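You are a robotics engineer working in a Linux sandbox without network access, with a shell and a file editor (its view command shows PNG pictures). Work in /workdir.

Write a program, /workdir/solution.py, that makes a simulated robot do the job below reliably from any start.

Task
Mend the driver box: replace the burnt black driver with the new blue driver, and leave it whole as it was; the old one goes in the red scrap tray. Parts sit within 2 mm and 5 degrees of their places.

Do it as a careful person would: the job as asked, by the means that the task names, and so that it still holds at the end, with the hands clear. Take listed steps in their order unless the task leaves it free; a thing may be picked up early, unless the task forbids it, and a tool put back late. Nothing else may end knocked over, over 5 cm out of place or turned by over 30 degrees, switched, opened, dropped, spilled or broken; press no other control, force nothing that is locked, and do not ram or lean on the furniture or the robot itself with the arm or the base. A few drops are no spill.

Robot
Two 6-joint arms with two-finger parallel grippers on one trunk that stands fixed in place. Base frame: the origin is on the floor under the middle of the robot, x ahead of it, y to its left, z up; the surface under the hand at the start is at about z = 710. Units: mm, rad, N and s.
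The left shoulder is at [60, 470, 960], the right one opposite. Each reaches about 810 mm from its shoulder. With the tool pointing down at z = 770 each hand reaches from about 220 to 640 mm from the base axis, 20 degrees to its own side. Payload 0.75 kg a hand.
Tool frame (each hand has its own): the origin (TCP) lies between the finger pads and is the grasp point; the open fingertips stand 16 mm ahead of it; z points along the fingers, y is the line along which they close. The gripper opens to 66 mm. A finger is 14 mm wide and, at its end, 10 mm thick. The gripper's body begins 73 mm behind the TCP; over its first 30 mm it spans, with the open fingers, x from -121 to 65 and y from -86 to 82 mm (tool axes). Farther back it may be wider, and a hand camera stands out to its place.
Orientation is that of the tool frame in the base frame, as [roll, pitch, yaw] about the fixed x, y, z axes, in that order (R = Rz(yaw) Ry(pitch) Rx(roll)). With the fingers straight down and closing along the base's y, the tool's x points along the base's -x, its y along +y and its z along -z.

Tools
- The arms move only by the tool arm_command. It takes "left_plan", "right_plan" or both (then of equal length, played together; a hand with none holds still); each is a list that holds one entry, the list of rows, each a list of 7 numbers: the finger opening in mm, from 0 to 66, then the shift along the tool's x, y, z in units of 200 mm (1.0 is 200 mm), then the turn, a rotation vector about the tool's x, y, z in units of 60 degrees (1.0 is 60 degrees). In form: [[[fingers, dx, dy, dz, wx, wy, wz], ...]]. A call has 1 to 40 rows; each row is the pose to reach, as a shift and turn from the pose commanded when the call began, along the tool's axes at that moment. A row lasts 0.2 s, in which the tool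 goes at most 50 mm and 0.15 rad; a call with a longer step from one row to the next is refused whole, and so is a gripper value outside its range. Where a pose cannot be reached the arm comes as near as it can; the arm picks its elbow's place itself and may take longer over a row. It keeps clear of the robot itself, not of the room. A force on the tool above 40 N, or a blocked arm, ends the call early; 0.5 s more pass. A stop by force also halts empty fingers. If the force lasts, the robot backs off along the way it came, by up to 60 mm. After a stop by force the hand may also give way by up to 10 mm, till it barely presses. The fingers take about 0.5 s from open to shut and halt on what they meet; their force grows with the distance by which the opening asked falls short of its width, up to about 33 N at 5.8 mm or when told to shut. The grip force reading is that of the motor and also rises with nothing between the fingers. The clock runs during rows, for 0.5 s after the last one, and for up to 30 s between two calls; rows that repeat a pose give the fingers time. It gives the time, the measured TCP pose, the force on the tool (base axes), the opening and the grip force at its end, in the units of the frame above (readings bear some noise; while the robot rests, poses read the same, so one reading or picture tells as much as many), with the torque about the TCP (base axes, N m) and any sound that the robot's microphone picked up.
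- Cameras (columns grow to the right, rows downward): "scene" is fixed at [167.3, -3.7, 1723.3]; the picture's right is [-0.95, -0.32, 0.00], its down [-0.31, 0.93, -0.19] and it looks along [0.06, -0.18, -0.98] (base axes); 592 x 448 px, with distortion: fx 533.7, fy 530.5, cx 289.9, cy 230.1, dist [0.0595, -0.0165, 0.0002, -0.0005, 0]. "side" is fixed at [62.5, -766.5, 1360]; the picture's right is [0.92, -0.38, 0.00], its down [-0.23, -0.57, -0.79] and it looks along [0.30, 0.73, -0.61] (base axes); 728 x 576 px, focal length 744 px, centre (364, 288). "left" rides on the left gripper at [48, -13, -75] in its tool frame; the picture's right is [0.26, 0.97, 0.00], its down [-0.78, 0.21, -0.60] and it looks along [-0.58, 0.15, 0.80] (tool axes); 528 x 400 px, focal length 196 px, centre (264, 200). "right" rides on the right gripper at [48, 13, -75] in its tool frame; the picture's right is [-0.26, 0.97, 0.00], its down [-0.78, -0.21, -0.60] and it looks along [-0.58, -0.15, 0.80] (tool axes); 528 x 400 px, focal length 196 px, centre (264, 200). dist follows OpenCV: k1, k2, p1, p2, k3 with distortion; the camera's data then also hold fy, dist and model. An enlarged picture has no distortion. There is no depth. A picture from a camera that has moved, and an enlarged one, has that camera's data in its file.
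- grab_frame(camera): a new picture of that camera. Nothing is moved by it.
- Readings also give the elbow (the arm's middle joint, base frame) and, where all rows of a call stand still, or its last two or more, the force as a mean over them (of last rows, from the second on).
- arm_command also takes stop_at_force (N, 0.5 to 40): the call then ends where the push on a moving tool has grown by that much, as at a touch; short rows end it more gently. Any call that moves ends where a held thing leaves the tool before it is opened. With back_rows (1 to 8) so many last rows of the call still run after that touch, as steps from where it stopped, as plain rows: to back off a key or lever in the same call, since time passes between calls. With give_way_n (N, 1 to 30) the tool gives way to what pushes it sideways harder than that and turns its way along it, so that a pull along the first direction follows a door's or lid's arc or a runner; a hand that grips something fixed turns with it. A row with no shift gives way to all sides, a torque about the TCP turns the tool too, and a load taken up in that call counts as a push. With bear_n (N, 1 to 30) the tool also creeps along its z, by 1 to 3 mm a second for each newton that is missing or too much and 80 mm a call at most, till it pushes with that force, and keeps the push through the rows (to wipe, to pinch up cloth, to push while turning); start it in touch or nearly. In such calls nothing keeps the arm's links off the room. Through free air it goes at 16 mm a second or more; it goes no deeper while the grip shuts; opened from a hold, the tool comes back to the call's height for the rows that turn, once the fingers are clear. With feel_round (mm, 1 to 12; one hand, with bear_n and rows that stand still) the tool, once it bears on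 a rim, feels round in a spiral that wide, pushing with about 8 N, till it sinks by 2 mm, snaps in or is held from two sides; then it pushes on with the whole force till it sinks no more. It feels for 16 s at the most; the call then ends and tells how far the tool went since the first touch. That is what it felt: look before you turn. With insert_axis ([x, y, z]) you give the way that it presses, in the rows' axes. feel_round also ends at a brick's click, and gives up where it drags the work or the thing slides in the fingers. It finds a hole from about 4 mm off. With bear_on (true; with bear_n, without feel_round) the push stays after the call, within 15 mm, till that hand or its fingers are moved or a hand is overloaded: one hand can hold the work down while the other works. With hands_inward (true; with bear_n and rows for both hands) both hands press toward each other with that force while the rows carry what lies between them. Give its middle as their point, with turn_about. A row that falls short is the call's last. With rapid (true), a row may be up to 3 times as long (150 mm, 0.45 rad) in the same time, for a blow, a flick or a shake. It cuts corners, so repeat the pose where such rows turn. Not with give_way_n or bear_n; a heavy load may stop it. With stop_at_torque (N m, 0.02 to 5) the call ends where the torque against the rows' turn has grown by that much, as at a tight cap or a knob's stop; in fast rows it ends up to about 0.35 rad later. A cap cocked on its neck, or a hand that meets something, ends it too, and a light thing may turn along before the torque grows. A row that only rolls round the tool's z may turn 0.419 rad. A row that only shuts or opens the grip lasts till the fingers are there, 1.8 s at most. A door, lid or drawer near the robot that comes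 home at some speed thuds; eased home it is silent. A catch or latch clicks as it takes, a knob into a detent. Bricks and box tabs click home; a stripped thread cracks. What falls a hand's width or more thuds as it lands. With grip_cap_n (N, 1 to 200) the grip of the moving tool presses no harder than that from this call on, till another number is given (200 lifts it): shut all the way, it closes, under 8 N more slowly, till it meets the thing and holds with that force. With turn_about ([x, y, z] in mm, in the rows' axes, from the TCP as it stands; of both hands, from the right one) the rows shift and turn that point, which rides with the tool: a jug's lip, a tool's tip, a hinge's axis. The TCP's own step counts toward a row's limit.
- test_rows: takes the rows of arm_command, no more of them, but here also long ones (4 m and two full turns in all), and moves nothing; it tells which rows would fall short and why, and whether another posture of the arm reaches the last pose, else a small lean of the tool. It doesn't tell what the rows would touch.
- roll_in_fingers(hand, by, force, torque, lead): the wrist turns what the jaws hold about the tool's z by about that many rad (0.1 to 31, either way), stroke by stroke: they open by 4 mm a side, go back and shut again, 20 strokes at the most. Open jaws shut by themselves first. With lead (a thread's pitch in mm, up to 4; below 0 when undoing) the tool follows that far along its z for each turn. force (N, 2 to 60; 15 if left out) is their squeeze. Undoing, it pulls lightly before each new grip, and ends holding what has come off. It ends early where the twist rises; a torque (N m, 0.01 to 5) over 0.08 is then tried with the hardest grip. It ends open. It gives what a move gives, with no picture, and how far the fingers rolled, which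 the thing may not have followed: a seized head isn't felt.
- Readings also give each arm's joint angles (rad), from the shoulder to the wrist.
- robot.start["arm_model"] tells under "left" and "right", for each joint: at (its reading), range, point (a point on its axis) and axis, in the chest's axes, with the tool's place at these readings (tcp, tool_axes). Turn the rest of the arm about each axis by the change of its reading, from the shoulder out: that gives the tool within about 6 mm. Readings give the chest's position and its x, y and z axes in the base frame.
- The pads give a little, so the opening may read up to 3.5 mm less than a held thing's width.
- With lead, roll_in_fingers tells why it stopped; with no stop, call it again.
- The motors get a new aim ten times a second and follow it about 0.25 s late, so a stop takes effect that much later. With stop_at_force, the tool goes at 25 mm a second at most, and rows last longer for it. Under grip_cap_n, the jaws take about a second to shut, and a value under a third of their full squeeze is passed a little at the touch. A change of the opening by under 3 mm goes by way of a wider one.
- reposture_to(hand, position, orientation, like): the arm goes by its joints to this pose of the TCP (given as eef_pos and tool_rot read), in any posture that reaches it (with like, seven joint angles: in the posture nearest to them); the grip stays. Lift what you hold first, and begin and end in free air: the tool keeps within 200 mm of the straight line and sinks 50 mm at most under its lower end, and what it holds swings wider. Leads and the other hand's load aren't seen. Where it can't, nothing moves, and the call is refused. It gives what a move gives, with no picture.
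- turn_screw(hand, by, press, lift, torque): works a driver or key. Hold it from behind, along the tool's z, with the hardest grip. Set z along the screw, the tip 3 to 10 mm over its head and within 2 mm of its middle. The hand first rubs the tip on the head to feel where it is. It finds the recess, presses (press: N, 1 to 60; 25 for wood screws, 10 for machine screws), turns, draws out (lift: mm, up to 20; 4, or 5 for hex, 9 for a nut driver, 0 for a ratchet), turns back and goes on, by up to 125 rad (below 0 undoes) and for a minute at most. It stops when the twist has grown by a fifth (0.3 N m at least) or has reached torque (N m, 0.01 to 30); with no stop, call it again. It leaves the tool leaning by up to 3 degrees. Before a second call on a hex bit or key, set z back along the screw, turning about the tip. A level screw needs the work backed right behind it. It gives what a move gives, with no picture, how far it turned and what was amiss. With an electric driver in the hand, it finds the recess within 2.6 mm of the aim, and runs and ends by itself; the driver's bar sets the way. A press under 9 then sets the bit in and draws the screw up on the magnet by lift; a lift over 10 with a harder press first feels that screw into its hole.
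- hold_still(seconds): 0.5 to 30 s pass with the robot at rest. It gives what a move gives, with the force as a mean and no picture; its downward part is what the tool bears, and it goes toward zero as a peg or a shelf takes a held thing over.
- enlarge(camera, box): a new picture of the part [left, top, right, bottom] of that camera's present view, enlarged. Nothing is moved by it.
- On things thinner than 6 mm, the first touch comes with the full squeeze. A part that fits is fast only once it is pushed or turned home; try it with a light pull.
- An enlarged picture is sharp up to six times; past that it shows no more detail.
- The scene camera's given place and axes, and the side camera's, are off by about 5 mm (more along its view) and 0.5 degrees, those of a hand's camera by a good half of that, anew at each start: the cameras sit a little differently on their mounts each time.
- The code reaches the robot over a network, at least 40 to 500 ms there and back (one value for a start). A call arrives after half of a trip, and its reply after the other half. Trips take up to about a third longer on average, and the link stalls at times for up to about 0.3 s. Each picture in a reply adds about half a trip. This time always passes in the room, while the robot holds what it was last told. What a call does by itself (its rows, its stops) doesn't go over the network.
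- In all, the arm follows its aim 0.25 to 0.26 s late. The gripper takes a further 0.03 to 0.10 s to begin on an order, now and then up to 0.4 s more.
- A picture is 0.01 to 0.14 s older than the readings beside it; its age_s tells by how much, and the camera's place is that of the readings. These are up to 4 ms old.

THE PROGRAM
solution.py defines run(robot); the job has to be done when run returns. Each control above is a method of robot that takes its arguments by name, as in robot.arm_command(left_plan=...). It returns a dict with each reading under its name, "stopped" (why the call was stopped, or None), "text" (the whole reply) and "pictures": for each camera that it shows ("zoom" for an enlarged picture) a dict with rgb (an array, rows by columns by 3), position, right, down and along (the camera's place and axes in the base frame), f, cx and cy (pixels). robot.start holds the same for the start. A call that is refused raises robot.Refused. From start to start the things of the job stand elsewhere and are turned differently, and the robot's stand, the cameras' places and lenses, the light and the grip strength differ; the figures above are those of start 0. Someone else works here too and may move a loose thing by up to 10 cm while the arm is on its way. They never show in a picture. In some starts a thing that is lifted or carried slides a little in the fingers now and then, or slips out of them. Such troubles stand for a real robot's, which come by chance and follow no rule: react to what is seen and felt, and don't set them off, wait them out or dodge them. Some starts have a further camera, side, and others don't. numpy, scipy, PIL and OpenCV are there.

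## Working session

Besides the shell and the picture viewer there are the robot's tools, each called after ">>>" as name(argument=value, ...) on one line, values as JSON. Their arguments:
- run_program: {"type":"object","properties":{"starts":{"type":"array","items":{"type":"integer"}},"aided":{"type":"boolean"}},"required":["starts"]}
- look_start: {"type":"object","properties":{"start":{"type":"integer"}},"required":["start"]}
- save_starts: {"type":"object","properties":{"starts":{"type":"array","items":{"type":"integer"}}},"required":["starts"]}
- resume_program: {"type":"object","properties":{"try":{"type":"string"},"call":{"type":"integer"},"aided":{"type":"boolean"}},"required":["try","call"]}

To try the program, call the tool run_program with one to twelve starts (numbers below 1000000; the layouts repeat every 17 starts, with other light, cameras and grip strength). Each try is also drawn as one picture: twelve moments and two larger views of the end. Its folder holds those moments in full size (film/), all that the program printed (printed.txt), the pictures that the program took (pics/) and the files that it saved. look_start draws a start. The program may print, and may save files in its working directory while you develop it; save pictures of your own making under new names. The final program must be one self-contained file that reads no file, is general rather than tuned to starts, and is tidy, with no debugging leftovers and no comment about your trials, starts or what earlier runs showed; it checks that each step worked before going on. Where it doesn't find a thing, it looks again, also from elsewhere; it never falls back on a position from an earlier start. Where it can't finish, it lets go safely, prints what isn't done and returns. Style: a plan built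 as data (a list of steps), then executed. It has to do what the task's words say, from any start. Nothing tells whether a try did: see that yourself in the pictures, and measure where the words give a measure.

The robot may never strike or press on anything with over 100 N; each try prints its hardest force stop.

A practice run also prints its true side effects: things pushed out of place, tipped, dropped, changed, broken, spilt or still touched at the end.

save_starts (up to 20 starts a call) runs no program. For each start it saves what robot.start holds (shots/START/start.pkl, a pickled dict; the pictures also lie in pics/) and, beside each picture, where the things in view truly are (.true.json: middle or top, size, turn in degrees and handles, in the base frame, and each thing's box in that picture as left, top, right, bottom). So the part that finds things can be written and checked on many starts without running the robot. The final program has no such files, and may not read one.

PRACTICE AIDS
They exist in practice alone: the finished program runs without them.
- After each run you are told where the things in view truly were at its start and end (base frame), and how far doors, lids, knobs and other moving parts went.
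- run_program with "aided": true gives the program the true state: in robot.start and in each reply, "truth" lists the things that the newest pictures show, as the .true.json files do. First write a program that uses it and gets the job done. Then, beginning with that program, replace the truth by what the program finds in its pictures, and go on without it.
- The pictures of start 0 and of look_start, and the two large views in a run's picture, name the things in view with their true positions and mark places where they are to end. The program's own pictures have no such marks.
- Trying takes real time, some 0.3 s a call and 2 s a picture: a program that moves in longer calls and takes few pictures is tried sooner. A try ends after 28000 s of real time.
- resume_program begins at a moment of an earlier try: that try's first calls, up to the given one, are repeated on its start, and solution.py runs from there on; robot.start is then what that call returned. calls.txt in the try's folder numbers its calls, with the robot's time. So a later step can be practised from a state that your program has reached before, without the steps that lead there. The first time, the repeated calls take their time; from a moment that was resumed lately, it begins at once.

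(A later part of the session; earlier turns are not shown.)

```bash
    """Tell which way round the open box stands, by its yellow marks, and which driver is the burnt one."""
    view = hand.look()
    full = box_shape(("good",) * 4)
    likeness = Likeness(view, bench.box[:3, 3], 80, (YELLOW,))
    if likeness.rate(full, bench.box @ HALF_TURN)[0] > likeness.rate(full, bench.box)[0]:
        bench.box, bench.hood.home = bench.box @ HALF_TURN, HALF_TURN @ bench.hood.home
    view = see_box(bench, hand, view)
    seats = [pose((0, y, SEAT_Z)) for y in SLOTS]
    blue = [Likeness(view, apply(bench.box @ seat, NEW_DRIVER.middle), 16, (BLUE,)).rate(NEW_DRIVER, bench.box @ seat)[0]
            for seat in seats]
    least, *others = np.argsort(blue)
    if blue[least] > 0.4 * blue[others[0]] or blue[others[0]] < 0.2:
        raise Trouble("it is not clear which driver is the burnt one")
    bench.slots = tuple(None if k == least else "good" for k in range(4))
    bench.burnt.home = bench.spare.home = seats[least]
    bench.burnt.plugged = True


E
cat > src/i_job.py <<'E'
# ---------------------------------------------------------------- handling


def moved(A, B):
    twist = twist_between(A, B)
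    return length(twist[:3]) > 12 or length(twist[3:]) > 0.15


class Job:
    def __init__(self, robot):
        self.hands = [Hand(robot, side) for side in ("left", "right")]
        self.cameras = [FixedCamera(robot, name) for name in ("scene", "side") if name in robot.start["pictures"]]
        self.bench = Bench()
        self.sighted = set()

    # ------------------------------------------------------------ going about

    def load(self, hand):
        """The part that a hand holds. One that has left the fingers is noted as lost."""
        for part in self.bench.parts:
            if part.hand is hand:
                if hand.width > part.grasp.width - 5:
                    return part
                part.last_pose, part.hand, part.pose = hand.pose @ part.hold, None, None
                raise Trouble(f"the {part.name} slipped out of the fingers")

    def go(self, hand, goal, opening=None):
        hand.move(*plan_way(self.bench, hand, goal, self.load(hand), opening), opening=opening)
        self.load(hand)

    def park(self, hand):
        side = 1 if hand.side == "left" else -1
        place = pose((300, 340 * side, 1020), pointing_down(-side * np.radians(50), np.radians(25)))
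        if length((hand.pose - place)[:3, 3]) > 45:
            self.go(hand, place)

    def travel(self, hand, goal, opening=None):
        """Take a hand to a pose, with the other one out of the way."""
        self.park(self.hands[hand is self.hands[0]])
        if hand not in self.sighted:
            self.go(hand, plan_lookout(self.bench, [hand], self.bench.box[:3, 3], 260)[1], OPEN)
            hand.find_fingers()
            see_box(self.bench, hand, hand.look())
            self.sighted.add(hand)
        self.go(hand, goal, opening)

    def look_from_above(self, point, distance, facing=None):
        free = [hand for hand in self.hands if not self.load(hand)]
        hand, lookout = plan_lookout(self.bench, free, point, distance, facing)
        self.travel(hand, lookout, OPEN)
        return hand

    # ------------------------------------------------------------ looking

    def survey(self):
        """With the hands out of the way, find the box, the trays, the leaflet and the free table."""
        bench = self.bench
        for hand in self.hands:
            self.park(hand)
        for camera in self.cameras + self.hands:
            view = camera.look()
            fit = find_box(bench, view, *WHOLE_BENCH)
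            if fit is not None:
                break
        else:
            raise Trouble("the box is nowhere to be seen")
        bench.box = on_level(fit.pose, BOARD_Z)
        bench.leaflet = find_flat(bench, LEAFLET_PATTERN, [view], *WHOLE_BENCH, 0.25, yaws=ALL_ROUND[20:41])
        bench.scrap_tray = find_flat(bench, SCRAP_PATTERN, [view], *WHOLE_BENCH, 0.3)
        bench.spares_tray = find_flat(bench, SPARES_PATTERN, [view], *WHOLE_BENCH, 0.3)
        bench.table = bare_table(bench, view)

    def search(self, part):
        """Find a part whose place isn't known: with the fixed cameras, then with the hands from place to place."""
        bench = self.bench
        if part.last_pose is None:
            part.last_pose = bench.box
        for hand in self.hands:
            self.park(hand)
        if any(find_loose(bench, part, camera, 450) for camera in self.cameras):
            return
        for x, y, facing in ((0, 0, None), (60, 0, np.pi / 2), (60, 0, -np.pi / 2), (0, 180, None), (0, -180, None)):
            point = np.array([*(part.last_pose[:2, 3] + (x, y)), TABLE_Z])
            if find_loose(bench, part, self.look_from_above(point, 260, facing), 450):
                return
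        raise Trouble(f"the {part.name} is nowhere to be seen")

    def observe(self, hand, part):
        """Renew a part's pose from a hand that is near it."""
        if part.plugged:
            see_box(self.bench, hand, hand.look())
        elif not find_loose(self.bench, part, hand, 140):
            part.pose = None
            raise Trouble(f"the {part.name} is not where it was")

    def offset(self, part):
        """Measure how far a held part is from its home, along and about the box's axes."""
        bench, hand = self.bench, part.hand
        self.load(hand)
        if part is bench.hood:
            view = hand.look()
        else:
            nearby = apply(bench.box @ part.home, list(product((-25, 45), (-45, 45), (0, 20))))
            view = hand.look(np.vstack([nearby, apply(bench.pose_of(part), part.shape.corners)]))
        see_hold(bench, part, view)
        see_box(bench, hand, view, (5, 3, 2, 1, 0.6))
        return twist_between(part.home, inverse(bench.box) @ bench.pose_of(part))

    # ------------------------------------------------------------ taking and leaving

    def reach_for(self, part, hand, grasp):
        """Bring the open fingers round a part. Tells whether it lay where it was thought to."""
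        expected = self.bench.pose_of(part)
        self.travel(hand, raised(expected @ grasp.pose, 60), grasp.opening)
        self.observe(hand, part)
        if not moved(expected, self.bench.pose_of(part)):
            hand.move(raised(self.bench.pose_of(part) @ grasp.pose, 24), pace=12)
            self.observe(hand, part)
        if moved(expected, self.bench.pose_of(part)):
            return False
        hand.descend(self.bench.pose_of(part) @ grasp.pose)
        return True

    def take(self, part, hand, grasp):
        hand.grip(SHUT)
        if not -4 < hand.width - grasp.width < 2:
            width = hand.width
            self.withdraw(hand, grasp.opening)
            raise Trouble(f"the fingers shut to {width:.0f} mm, which is not on the {part.name}")
        resting_at = self.bench.pose_of(part)
        if part.plugged:
            self.unplug(part, hand, grasp)
        part.hand, part.grasp, part.plugged, part.pose = hand, grasp, False, None
        part.hold = inverse(grasp.pose)
        hand.move(raised(resting_at @ grasp.pose, 40), pace=10, touching=True)
        self.load(hand)

    def unplug(self, part, hand, grasp):
        """Pull harder bit by bit, so that the hand doesn't fly up when the part lets go."""
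        gripped = hand.pose
        for pull in (4, 6, 8, 10, 13, 17, 22):
            hand.move(raised(gripped, 1), pace=4, push=pull, touching=True)
            if hand.width < grasp.width - 5:
                break
            if "pop" in hand.heard or hand.pose[2, 3] > gripped[2, 3] + 8:
                return
        self.withdraw(hand, grasp.opening)
        raise Trouble(f"the {part.name} did not come off")

    def withdraw(self, hand, opening):
        hand.grip(opening)
        hand.move(raised(hand.pose, 45), pace=10, touching=True)

    def let_go(self, part):
        hand = part.hand
        part.pose = part.last_pose = self.bench.pose_of(part)
        part.hand = None
        self.withdraw(hand, part.grasp.opening)

    def set_down(self, part, place):
        """Lower a held part till the surface bears it, and let go."""
        hand = part.hand
        goal = place @ inverse(part.hold)
        hand.move(raised(goal, 12), pace=10)
        for depth in (4, 9, 14, 19):
            hand.move(raised(goal, -depth), pace=4, touching=True)
            self.load(hand)
            if hand.pose[2, 3] > goal[2, 3] - depth + 2.5:
                break
        self.let_go(part)

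    def plug_in(self, part):
        """Lower a held part onto its home till it touches squarely, then push till it clicks."""
        bench, hand = self.bench, part.hand

        def over_home(x, y, z):
            return bench.box @ pose((x, y, z)) @ part.home @ inverse(part.hold)

        lead = np.zeros(2)
        for _ in range(8):
            hand.move(over_home(*lead, part.touch + 9), pace=8)
            hand.move(over_home(*lead, part.touch - 2), pace=4, touching=True)
            heard = hand.heard
            miss = self.offset(part)
            if np.all(np.abs(miss[[0, 1, 3, 4, 5]]) < part.leeway):
                for push in (8, 13, 19):
                    hand.move(over_home(*miss[:2], 0), pace=4, push=-push, touching=True)
                    if "snap" in heard:
                        break
                    heard += hand.heard
                hand.ease()
                if "snap" in heard + hand.heard and self.offset(part)[2] < 1.5:
                    return self.let_go(part)
            lead -= 0.7 * np.clip(miss[:2], -3, 3)
        raise Trouble(f"the {part.name} does not go in")

    def check_seated(self, part, hand):
        bench = self.bench
        view = see_box(bench, hand, hand.look())
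        fitting = fit_slotted if part is bench.hood else fit_shape
        fit = fitting(part.shape, bench.box @ part.home, [view], (3, 2, 1, 0.6), [2] * 3 + [0.04] * 3, bench.bodies(part))
        off = twist_between(bench.box @ part.home, fit.pose)
        if fit.share < 0.55 or length(off[:3]) > 2 or length(off[3:]) > np.radians(5):
            raise Trouble(f"the {part.name} does not sit in its place")
        part.plugged = True

    def bring(self, part, goals, plug=False, before_leaving=None):
        """Carry a part to one of the places that goals() gives with their costs, changing the grip if need be."""
        bench = self.bench
        for _ in range(10):
            if bench.pose_of(part) is None:
                self.search(part)
            hand, grasp, place, final = plan_carry(bench, self.hands, part, *goals(), plug)
            if not part.hand:
                if self.reach_for(part, hand, grasp):
                    self.take(part, hand, grasp)
                    if part is not bench.burnt:
                        see_hold(bench, part, hand.look(apply(bench.pose_of(part), part.shape.corners * 1.5)))
                continue
            self.travel(hand, raised(place @ inverse(part.hold), part.hover))
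            if final and plug:
                self.offset(part)
                if moved(place, bench.box @ part.home):
                    continue
                self.plug_in(part)
                return self.check_seated(part, hand)
            if final and before_leaving and not before_leaving(hand):
                continue
            self.set_down(part, place)
            self.observe(hand, part)
            if final:
                return
        raise Trouble(f"the {part.name} did not get to its place")

    # ------------------------------------------------------------ the steps

    def look_round(self):
        self.survey()
        self.search(self.bench.spare)

    def take_hood_off(self):
        bench = self.bench

        def goals():
            places = free_places(bench, bench.hood, most=60)
            if not places:
                raise Trouble("the table has no room for the hood")
            xy = np.array(places)[:, :2, 3]
            to_spare, to_box = (np.linalg.norm(xy - T[:2, 3], axis=1) for T in (bench.spare.last_pose, bench.box))
            return places, np.maximum(0, 190 - to_spare) / 40 + to_box / 300 + np.maximum(0, 170 - abs(xy[:, 1])) / 100

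        self.bring(bench.hood, goals)

    def find_burnt_driver(self):
        see_slots(self.bench, self.look_from_above(self.bench.box[:3, 3], 200, yaw_of(self.bench.box)))

    def scrap_burnt_driver(self):
        bench = self.bench

        def goals():
            if bench.scrap_tray is None:
                raise Trouble("the scrap tray is nowhere to be seen")
            spots = list(product((-12, 0, 12), (-15, 0, 15), np.radians(range(0, 360, 30))))
            return ([bench.scrap_tray @ flat_pose(x, y, 4, yaw) for x, y, yaw in spots],
                    [np.hypot(x, y) / 20 for x, y, _ in spots])

        def tray_is_below(hand):
            expected = bench.scrap_tray
            bench.scrap_tray = find_flat(bench, SCRAP_PATTERN, [hand.look()], expected[:2, 3], (140, 140), 0.3)
            return bench.scrap_tray is not None and length((bench.scrap_tray - expected)[:3, 3]) < 12

        self.bring(bench.burnt, goals, before_leaving=tray_is_below)
        if bench.support(apply(bench.burnt.pose, BURNT_DRIVER.middle)) != TABLE_Z + 4:
            raise Trouble("the burnt driver is not in the tray")

    def fit_new_driver(self):
        self.bring(self.bench.spare, lambda: ([self.bench.box @ self.bench.spare.home], 0.0), plug=True)

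    def put_hood_back(self):
        self.bring(self.bench.hood, lambda: ([self.bench.box @ self.bench.hood.home], 0.0), plug=True)

    def clear_hands(self):
        for hand in self.hands:
            self.park(hand)

    def recover(self):
        for hand in self.hands:
            try:
                self.load(hand)
            except Trouble as trouble:
                print(trouble)
        self.survey()


PLAN = [("find the box, the trays and the new driver", Job.look_round),
        ("take the hood off and set it down", Job.take_hood_off),
        ("find the burnt driver", Job.find_burnt_driver),
        ("put the burnt driver in the scrap tray", Job.scrap_burnt_driver),
        ("plug the new driver in", Job.fit_new_driver),
        ("put the hood back", Job.put_hood_back),
        ("move the hands clear", Job.clear_hands)]
ATTEMPTS = 3


def run(robot):
    job = Job(robot)
    for number, (words, step) in enumerate(PLAN):
        for attempt in range(ATTEMPTS):
            try:
                if attempt:
                    job.recover()
                step(job)
                print(f"done: {words}")
                break
            except (Trouble, robot.Refused) as trouble:
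                print(f"trying to {words}: {trouble}")
        else:
            print("not done: " + "; ".join(words for words, _ in PLAN[number:]))
            return
E
python - <<'E'
p='/workdir/src/f_bench.py'; s=open(p).read()
old=s[s.index("    def __init__(self, name, shape"):s.index("def solid(")]
new='''    def __init__(self, name, shape, colours, grasps, rests, hover, touch, leeway):
        self.name, self.shape, self.colours, self.grasps, self.rests = name, shape, colours, grasps, rests
        self.hover, self.touch, self.leeway = hover, touch, leeway
        self.home = None
        self.plugged = False
        self.pose = self.last_pose = None
        self.hand = self.grasp = self.hold = None


'''
s=s.replace(old,new)
old=s[s.index("        driver_rests = "):s.index("        self.parts = ")]
new='''        driver = driver_grasps(), [UPRIGHT] + LYING + PROPPED + [UPSIDE_DOWN], 40.0, 6.4, (1.3, 0.8, 0.05, 0.05, 0.05)
        self.hood = Part("hood", HOOD, (DARK,), hood_grasps(), [UPRIGHT], 45.0, 8.2, (1.3, 1.3, 0.025, 0.04, 0.015))
        self.burnt = Part("burnt driver", BURNT_DRIVER, (DARK, YELLOW), *driver)
        self.spare = Part("new driver", NEW_DRIVER, (BLUE, RED, YELLOW), *driver)
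'''
s=s.replace(old,new)
old=s[s.index("    def pose_of("):s.index("    def support(")]
new='''    def pose_of(self, part):
        if part.hand:
            return part.hand.pose @ part.hold
        return self.box @ part.home if part.plugged and self.box is not None else part.pose

'''
s=s.replace(old,new)
s=s.replace('''    def bodies(self, without=None):''','''    def held(self):
        return [(part.shape, self.pose_of(part)) for part in self.parts if part.hand]

    def bodies(self, without=None):''')
open(p,'w').write(s)

p='/workdir/src/g_planner.py'; s=open(p).read()
s=s.replace("def plan_way(bench, hand, goal, load=None):","def plan_way(bench, hand, goal, load=None, opening=None):").replace("hand_points(round(hand.width))","hand_points(round(max(hand.width, opening or 0)))")
open(p,'w').write(s)

p='/workdir/src/e_hand.py'; s=open(p).read()
s=s.replace('''    def ease(self):''','''    def descend(self, goal):
        """Come straight down to a pose; where the sticking joints leave the fingers off it, do so again."""
        lead = np.zeros(3)
        for _ in range(3):
            self.move(shifted(goal, lead), pace=5)
            miss = (self.pose - goal)[:3, 3]
            if length(miss * (1, 1, 0.6)) < 1.3:
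                break
            lead -= 0.7 * np.clip(miss, -4, 4)
            self.move(raised(goal, 12), pace=8)
        else:
            self.move(shifted(goal, lead), pace=5)

    def ease(self):''')
open(p,'w').write(s)
E
cat > exp/spy.py <<'E'


# ---- dev instrumentation
import pickle,time
np.set_printoptions(precision=2,suppress=True,linewidth=200)
LOG=[]; HOOK={}
class Spy:
    def __init__(s,r): s.r=r; s.start=r.start; s.Refused=r.Refused; s.n=0; s.t=0; s.truth=r.start.get('truth'); LOG.append(('start',None,dict(r.start)))
    def __getattr__(s,k):
        f=getattr(s.r,k)
        def g(**kw):
            s.n+=1
            try: o=f(**kw)
            except s.Refused as e: LOG.append((k,kw,str(e))); raise
            LOG.append((k,kw,dict(o))); s.t=o.get('time_s',s.t)
            if 'truth' in o: s.truth=o['truth']
            h=[l for l in o['text'].splitlines() if l.startswith('heard')]
            if h or o['stopped']: print('   [%d] %s %s'%(s.n,h,o['stopped']))
            return o
        return g
def tw(t): return '[%.1f %.1f %.1f | %.1f %.1f %.1f]'%(*t[:3],*np.degrees(t[3:]))
def ps(T): return 'None' if T is None else '(%.0f %.0f %.0f y%.0f t%.0f)'%(*T[:3,3],np.degrees(yaw_of(T)),np.degrees(np.arccos(np.clip(T[2,2],-1,1))))
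def instrument(robot):
    G=globals()
    def say(*a): print('  %3d %5.1f'%(robot.n,robot.t),*a)
    def wrap(name,after,owner=None):
        f=getattr(owner,name) if owner else G[name]
        def g(*a,**k):
            o=f(*a,**k); after(o,*a,**k)
            if name in HOOK: HOOK[name](robot.n,o,*a,**k)
            return o
        setattr(owner,name,g) if owner else G.__setitem__(name,g)
    def tr(n): return [(t['centre'],t['yaw']+90,t['tilt']) for t in (robot.truth or []) if t['name']==n and 'centre' in t and not(n=='blue driver' and t['centre'][2]>760 and t['centre'][2]<770)]
    wrap('fit_box',lambda o,b,v,T,*a,**k: say('box fit %.2f %d'%(o.share,o.count),tw(twist_between(T,o.pose))))
    wrap('fit_shape',lambda o,*a,**k: None)
    wrap('fit_slotted',lambda o,sh,T,*a,**k: sh is HOOD and say('hood fit %.2f %d'%(o.share,o.count),tw(twist_between(T,o.pose))))
    wrap('find_pattern',lambda o,w,*a,**k: say('pattern',[n for n in G if G[n] is w][0],[('%.2f'%s,ps(T)) for s,T in o]))
    wrap('rate_fits',lambda o,*a,**k: say('driver fits',['%.2f+%.2f n%d %s'%(q-f.share,f.share,f.count,ps(f.pose)) for q,f in o]))
    wrap('find_loose',lambda o,b,p,c,r: say('loose',p.name,getattr(c,'side',None) or c.name,o,ps(p.pose),tr({'h':'white slotted hood','b':'burnt black driver','n':'blue driver'}[p.name[0]])))
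    wrap('see_hold',lambda o,b,p,v: say('hold',tw(twist_between(np.eye(4),p.grasp.pose@p.hold))))
    wrap('plan_carry',lambda c,b,h,p,*a: say('carry',p.name,c.hand.side,'grasp',ps(c.grasp.pose),'firm',c.grasp.firm,'to',ps(c.place),c.final))
    wrap('offset',lambda o,j,p: say('offset',tw(o)),Job)
    wrap('find_fingers',lambda o,h: say('fingers',h.side,h.fingers_found,h.fingers[:3,3]),Hand)
    wrap('correct',lambda o,h,c: say('bias',h.side,tw(h.bias)),Hand)
    wrap('move',lambda o,h,*P,**k: say('move',h.side[0],len(P),ps(P[-1]),'miss',tw(twist_between(P[-1],h.pose)),'w %.1f'%h.width,k.get('push','')),Hand)
    wrap('see_slots',lambda o,b,h: say('slots',b.slots))
    wrap('bare_table',lambda o,b,v: say('table spots',len(o)))
_run=run
def run(robot):
    robot=Spy(robot); instrument(robot); t0=time.time()
    try: _run(robot)
    finally:
        print('calls',robot.n,'pics',sum(k in('enlarge','grab_frame') for k,_,_ in LOG),'robot time',robot.t,'real %.0f cpu %.0f'%(time.time()-t0,time.process_time()))
        if not HOOK.get('replay'): pickle.dump(LOG,open('log.pkl','wb'))
E
python - <<'E'
p='/workdir/src/h_looking.py'; s=open(p).read()
old=s[s.index("def fit_driver("):s.index("def driver_at(")]
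new='''def rate_fits(bench, part, view, point, guesses, leeway, slide):
    """Fits of a driver that begin at the likeliest guesses, each with its quality (up to 2)."""
    others = bench.bodies(part)
    likeness = Likeness(view, point, 22, part.colours, others)
    rated = sorted((likeness.rate(part.shape, T, slide) for T in guesses), key=lambda entry: -entry[0])
    fits = [fit_shape(part.shape, T, [view], (3, 2, 1.2, 0.8, 0.5), leeway, others) for _, T in rated[:4]]
    return [(likeness.rate(part.shape, fit.pose)[0] + fit.share, fit) for fit in fits]


def fit_driver(bench, part, view, point, guesses, leeway, slide=False):
    quality, best = max(rate_fits(bench, part, view, point, guesses, leeway, slide), key=lambda entry: entry[0])
    return best.pose if quality > 1.1 and best.count > 15 else None


'''
open(p,'w').write(s.replace(old,new))
E
cat > mk.sh <<'E'
#!/bin/bash
# usage: mk.sh        -> dev build (Spy + prints);  mk.sh clean -> final build
cd /workdir
if [ "$1" = clean ]; then cat src/[a-z]_*.py > solution.py; else cat src/[a-z]_*.py exp/spy.py > solution.py; fi
python -m py_compile solution.py && (python -m pyflakes solution.py 2>/dev/null | head); wc -l solution.py
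E
cat > exp/rp.py <<'E'
# replay: exec this, set HOOK[...] then replay('runs/x')
import glob,sys
for f in sorted(glob.glob('/workdir/src/[a-z]_*.py'))+['/workdir/exp/spy.py']: exec(open(f).read())
_s=open('/workdir/exp/pm.py').read(); exec(_s[_s.index('def draw'):])
class End(BaseException): pass
class Replay:
    class Refused(Exception): pass
    def __init__(s,d,stop): s.L=pickle.load(open(d+'/log.pkl','rb')); s.start=s.L[0][2]; s.i=0; s.stop=stop
    def __getattr__(s,k):
        def g(**kw):
            s.i+=1
            if s.i>=min(len(s.L),s.stop+1): raise End('end')
            n,a,o=s.L[s.i]
            if n!=k or a.get('camera')!=kw.get('camera') or set(a)!=set(kw): raise End('diverged at %d: %s vs %s'%(s.i,n,k))
            if isinstance(o,str): raise s.Refused(o)
            return o
        return g
def replay(d,stop=10**6):
    HOOK['replay']=True
    try: run(Replay(d,stop))
    except End as e: print(e)
E
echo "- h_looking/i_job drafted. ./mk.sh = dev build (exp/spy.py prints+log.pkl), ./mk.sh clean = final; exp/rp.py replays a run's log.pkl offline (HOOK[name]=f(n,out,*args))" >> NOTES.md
./mk.sh
cat > exp/t14.py <<'E'
exec(open('exp/rp.py').read())
import json
src=open('exp/t12.py').read(); exec(src[src.index('def tru'):src.index('class R')])
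ims=[]
for s in (0,1,2,4,6,7,9,10,11,13,15,16):
    L=pickle.load(open(f'runs/011_start{s}/log.pkl','rb')); t=tru(s)
    v=View([c for a,b,c in L if a=='grab_frame'][-1]['pictures']['scene']); B=Bench(); t0=time.time()
    f=find_box(B,v,*WHOLE_BENCH); B.box=on_level(f.pose,BOARD_Z); t1=time.time()
    print(s,'box %.2f %d'%(f.share,f.count),ps(B.box),t['stepper driver box']['centre'])
    for w,n,yaws,a in ((LEAFLET_PATTERN,'leaflet',ALL_ROUND[20:41],'leaflet'),(SCRAP_PATTERN,'red scrap tray',ALL_ROUND,'scrap_tray'),(SPARES_PATTERN,'green spares tray',ALL_ROUND,'spares_tray')):
        c=find_pattern(w,[v],TABLE_Z,*WHOLE_BENCH,yaws,B.bodies(),2); setattr(B,a,c[0][1])
        print('   ',n,[('%.2f'%sc,ps(T@pose((96*(n=='leaflet'),0,0)))) for sc,T in c],n in t and (t[n]['centre'][:2],t[n]['yaw']+90))
    sp=driver_spots(B,B.spare,v); print('    spots',[(round(a,2),np.round(b[:2])) for a,b in sp],t['blue driver']['centre'],'%.1f %.1f'%(t1-t0,time.time()-t1))
    im=v.rgb.astype(np.uint8).copy(); tb=bare_table(B,v)
    for u in v.project(np.c_[tb,np.full(len(tb),710)])[0]: cv2.circle(im,tuple(np.round(u).astype(int)),2,(255,0,255),-1)
    for u in v.project(apply(B.leaflet,LEAFLET_PATTERN.points[LEAFLET_PATTERN.weights>0]))[0]: cv2.circle(im,tuple(np.round(u).astype(int)),1,(255,255,0),-1)
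    ims.append(im)
save(ims,4,w=480)
E
python exp/t14.py
```

```text
1689 solution.py
0 box 0.96 330 (308 -50 752 y0 t0) [305.0, -60.0, 736.0]
    leaflet [('0.63', '(591 -170 710 y18 t0)'), ('0.26', '(346 50 710 y0 t0)')] ([590.0, -185.0], 15.0)
    red scrap tray [('0.84', '(260 -250 710 y0 t0)'), ('0.30', '(255 -205 710 y-174 t0)')] ([255.0, -260.0], 0.0)
    green spares tray [('0.76', '(270 130 710 y-24 t0)'), ('0.22', '(255 85 710 y-12 t0)')] ([267.0, 122.0], -24.0)
    spots [(1.0, array([304., 151.]))] [299.0, 138.0, 726.0] 1.6 2.6
1 box 0.76 172 (447 -65 752 y0 t0) [455.0, -60.0, 736.0]
    leaflet [('0.56', '(731 -5 710 y18 t0)'), ('0.25', '(485 35 710 y6 t0)')] False
    red scrap tray [('0.80', '(400 -260 710 y0 t0)'), ('0.30', '(455 -255 710 y6 t0)')] ([405.0, -260.0], 0.0)
    green spares tray [('0.82', '(395 125 710 y-174 t0)'), ('0.28', '(395 165 710 y-174 t0)')] ([405.0, 130.0], 0.0)
    spots [(np.float64(0.95), array([545., -69.]))] [554.0, -67.0, 722.0] 1.0 1.4
2 box 0.89 310 (347 -13 752 y0 t0) [355.0, -10.0, 736.0]
    leaflet [('0.61', '(646 -85 710 y0 t0)'), ('0.27', '(356 90 710 y0 t0)')] ([660.0, -89.0], -2.0)
    red scrap tray [('0.83', '(295 -210 710 y0 t0)'), ('0.30', '(295 -165 710 y-174 t0)')] ([305.0, -210.0], 0.0)
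    green spares tray [('0.83', '(295 175 710 y-174 t0)'), ('0.29', '(295 215 710 y-174 t0)')] ([305.0, 180.0], 0.0)
    spots [(1.0, array([473., -77.]))] [481.0, -77.0, 722.0] 1.0 1.5
4 box 0.90 300 (305 -17 752 y-0 t0) [305.0, -10.0, 736.0]
    leaflet [('0.61', '(631 -100 710 y-18 t0)'), ('0.25', '(334 35 710 y12 t0)')] ([631.0, -90.0], -18.0)
    red scrap tray [('0.81', '(255 -215 710 y0 t0)'), ('0.30', '(255 -170 710 y-180 t0)')] ([255.0, -210.0], 0.0)
    green spares tray [('0.85', '(350 165 710 y-6 t0)'), ('0.26', '(340 120 710 y-12 t0)')] ([348.0, 173.0], -9.0)
    spots [(1.0, array([352., 167.]))] [348.0, 173.0, 726.0] 0.9 1.5
6 box 0.96 268 (451 42 752 y179 t0) [455.0, 40.0, 736.0]
    leaflet [('0.56', '(771 -55 710 y-18 t0)'), ('0.25', '(535 315 710 y6 t0)')] False
    red scrap tray [('0.76', '(400 -150 710 y0 t0)'), ('0.30', '(395 -200 710 y174 t0)')] ([405.0, -160.0], 0.0)
    green spares tray [('0.85', '(475 250 710 y18 t0)'), ('0.27', '(465 290 710 y18 t0)')] ([479.0, 246.0], 20.0)
    spots [(1.0, array([553., 243.]))] [548.0, 242.0, 718.0] 0.9 1.5
7 box 0.71 258 (403 -59 752 y0 t0) [405.0, -60.0, 736.0]
    leaflet [('0.69', '(631 -65 710 y0 t0)'), ('0.28', '(415 40 710 y-6 t0)')] ([631.0, -68.0], 1.0)
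    red scrap tray [('0.83', '(355 -260 710 y0 t0)'), ('0.30', '(355 -215 710 y-180 t0)')] ([355.0, -260.0], 0.0)
    green spares tray [('0.82', '(350 135 710 y6 t0)'), ('0.28', '(355 175 710 y-6 t0)')] ([355.0, 130.0], 0.0)
    spots [(1.0, array([492., -83.]))] [491.0, -83.0, 722.0] 0.9 1.6
9 box 0.96 275 (456 -64 752 y-180 t0) [455.0, -60.0, 736.0]
    leaflet [('0.39', '(711 -10 710 y18 t0)'), ('0.30', '(561 45 710 y0 t0)')] ([710.0, -7.0], 18.0)
    red scrap tray [('0.75', '(410 -260 710 y0 t0)'), ('0.27', '(410 -215 710 y-180 t0)')] ([405.0, -260.0], 0.0)
    green spares tray [('0.77', '(475 130 710 y6 t0)'), ('0.31', '(470 170 710 y-174 t0)')] ([477.0, 137.0], 6.0)
    spots [(1.0, array([493., 102.]))] [496.0, 109.0, 726.0] 0.9 1.6
10 box 0.64 140 (404 88 752 y-179 t0) [405.0, 90.0, 736.0]
    leaflet [('0.47', '(735 -40 710 y-6 t0)'), ('0.24', '(436 275 710 y0 t0)')] ([735.0, -41.0], -4.0)
    red scrap tray [('0.81', '(355 -110 710 y0 t0)'), ('0.28', '(355 -65 710 y-180 t0)')] ([355.0, -110.0], 0.0)
    green spares tray [('0.84', '(355 275 710 y-174 t0)'), ('0.31', '(350 315 710 y6 t0)')] ([355.0, 280.0], 0.0)
    spots [(1.0, array([500., 250.]))] [504.0, 247.0, 722.0] 0.8 1.5
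11 box 0.82 183 (449 -10 752 y-179 t0) [455.0, -10.0, 736.0]
    leaflet [('0.27', '(571 90 710 y0 t0)'), ('0.24', '(756 10 710 y0 t0)')] ([759.0, 7.0], -1.0)
    red scrap tray [('0.77', '(405 -210 710 y0 t0)'), ('0.33', '(355 -215 710 y-174 t0)')] ([405.0, -210.0], 0.0)
    green spares tray [('0.83', '(395 180 710 y-174 t0)'), ('0.29', '(390 220 710 y6 t0)')] ([405.0, 180.0], 0.0)
    spots [] [497.0, -148.0, 722.0] 0.9 1.5
13 box 0.83 189 (446 -113 752 y-0 t0) [455.0, -110.0, 736.0]
    leaflet [('0.63', '(761 -195 710 y0 t0)'), ('0.26', '(460 -20 710 y-6 t0)')] False
    red scrap tray [('0.56', '(395 -310 710 y0 t0)'), ('0.35', '(395 -265 710 y0 t0)')] ([405.0, -310.0], 0.0)
    green spares tray [('0.82', '(395 75 710 y174 t0)'), ('0.30', '(395 115 710 y6 t0)')] ([405.0, 80.0], 0.0)
    spots [(1.0, array([546.,  22.]))] [555.0, 23.0, 722.0] 0.8 1.5
15 box 0.72 51 (351 -64 752 y-0 t0) [355.0, -60.0, 736.0]
    leaflet [('0.62', '(600 40 710 y-6 t0)'), ('0.23', '(381 45 710 y18 t0)')] ([607.0, 49.0], -3.0)
    red scrap tray [('0.78', '(295 -265 710 y0 t0)'), ('0.29', '(345 -260 710 y-174 t0)')] ([305.0, -260.0], 0.0)
    green spares tray [('0.83', '(300 125 710 y174 t0)'), ('0.27', '(305 165 710 y-6 t0)')] ([305.0, 130.0], 0.0)
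    spots [(1.0, array([459., 124.])), (np.float64(0.13), array([ 523., -258.]))] [460.0, 126.0, 722.0] 0.7 1.4
16 box 0.94 214 (298 -70 752 y-0 t0) [305.0, -60.0, 736.0]
    leaflet [('0.58', '(586 -5 710 y0 t0)'), ('0.24', '(291 55 710 y0 t0)')] ([595.0, 6.0], 3.0)
    red scrap tray [('0.57', '(260 -265 710 y-180 t0)'), ('0.29', '(255 -315 710 y-6 t0)')] ([255.0, -260.0], 0.0)
    green spares tray [('0.77', '(255 120 710 y-6 t0)'), ('0.28', '(255 160 710 y-6 t0)')] ([255.0, 130.0], 0.0)
    spots [(1.0, array([335., 107.]))] [338.0, 117.0, 722.0] 0.8 1.5
```

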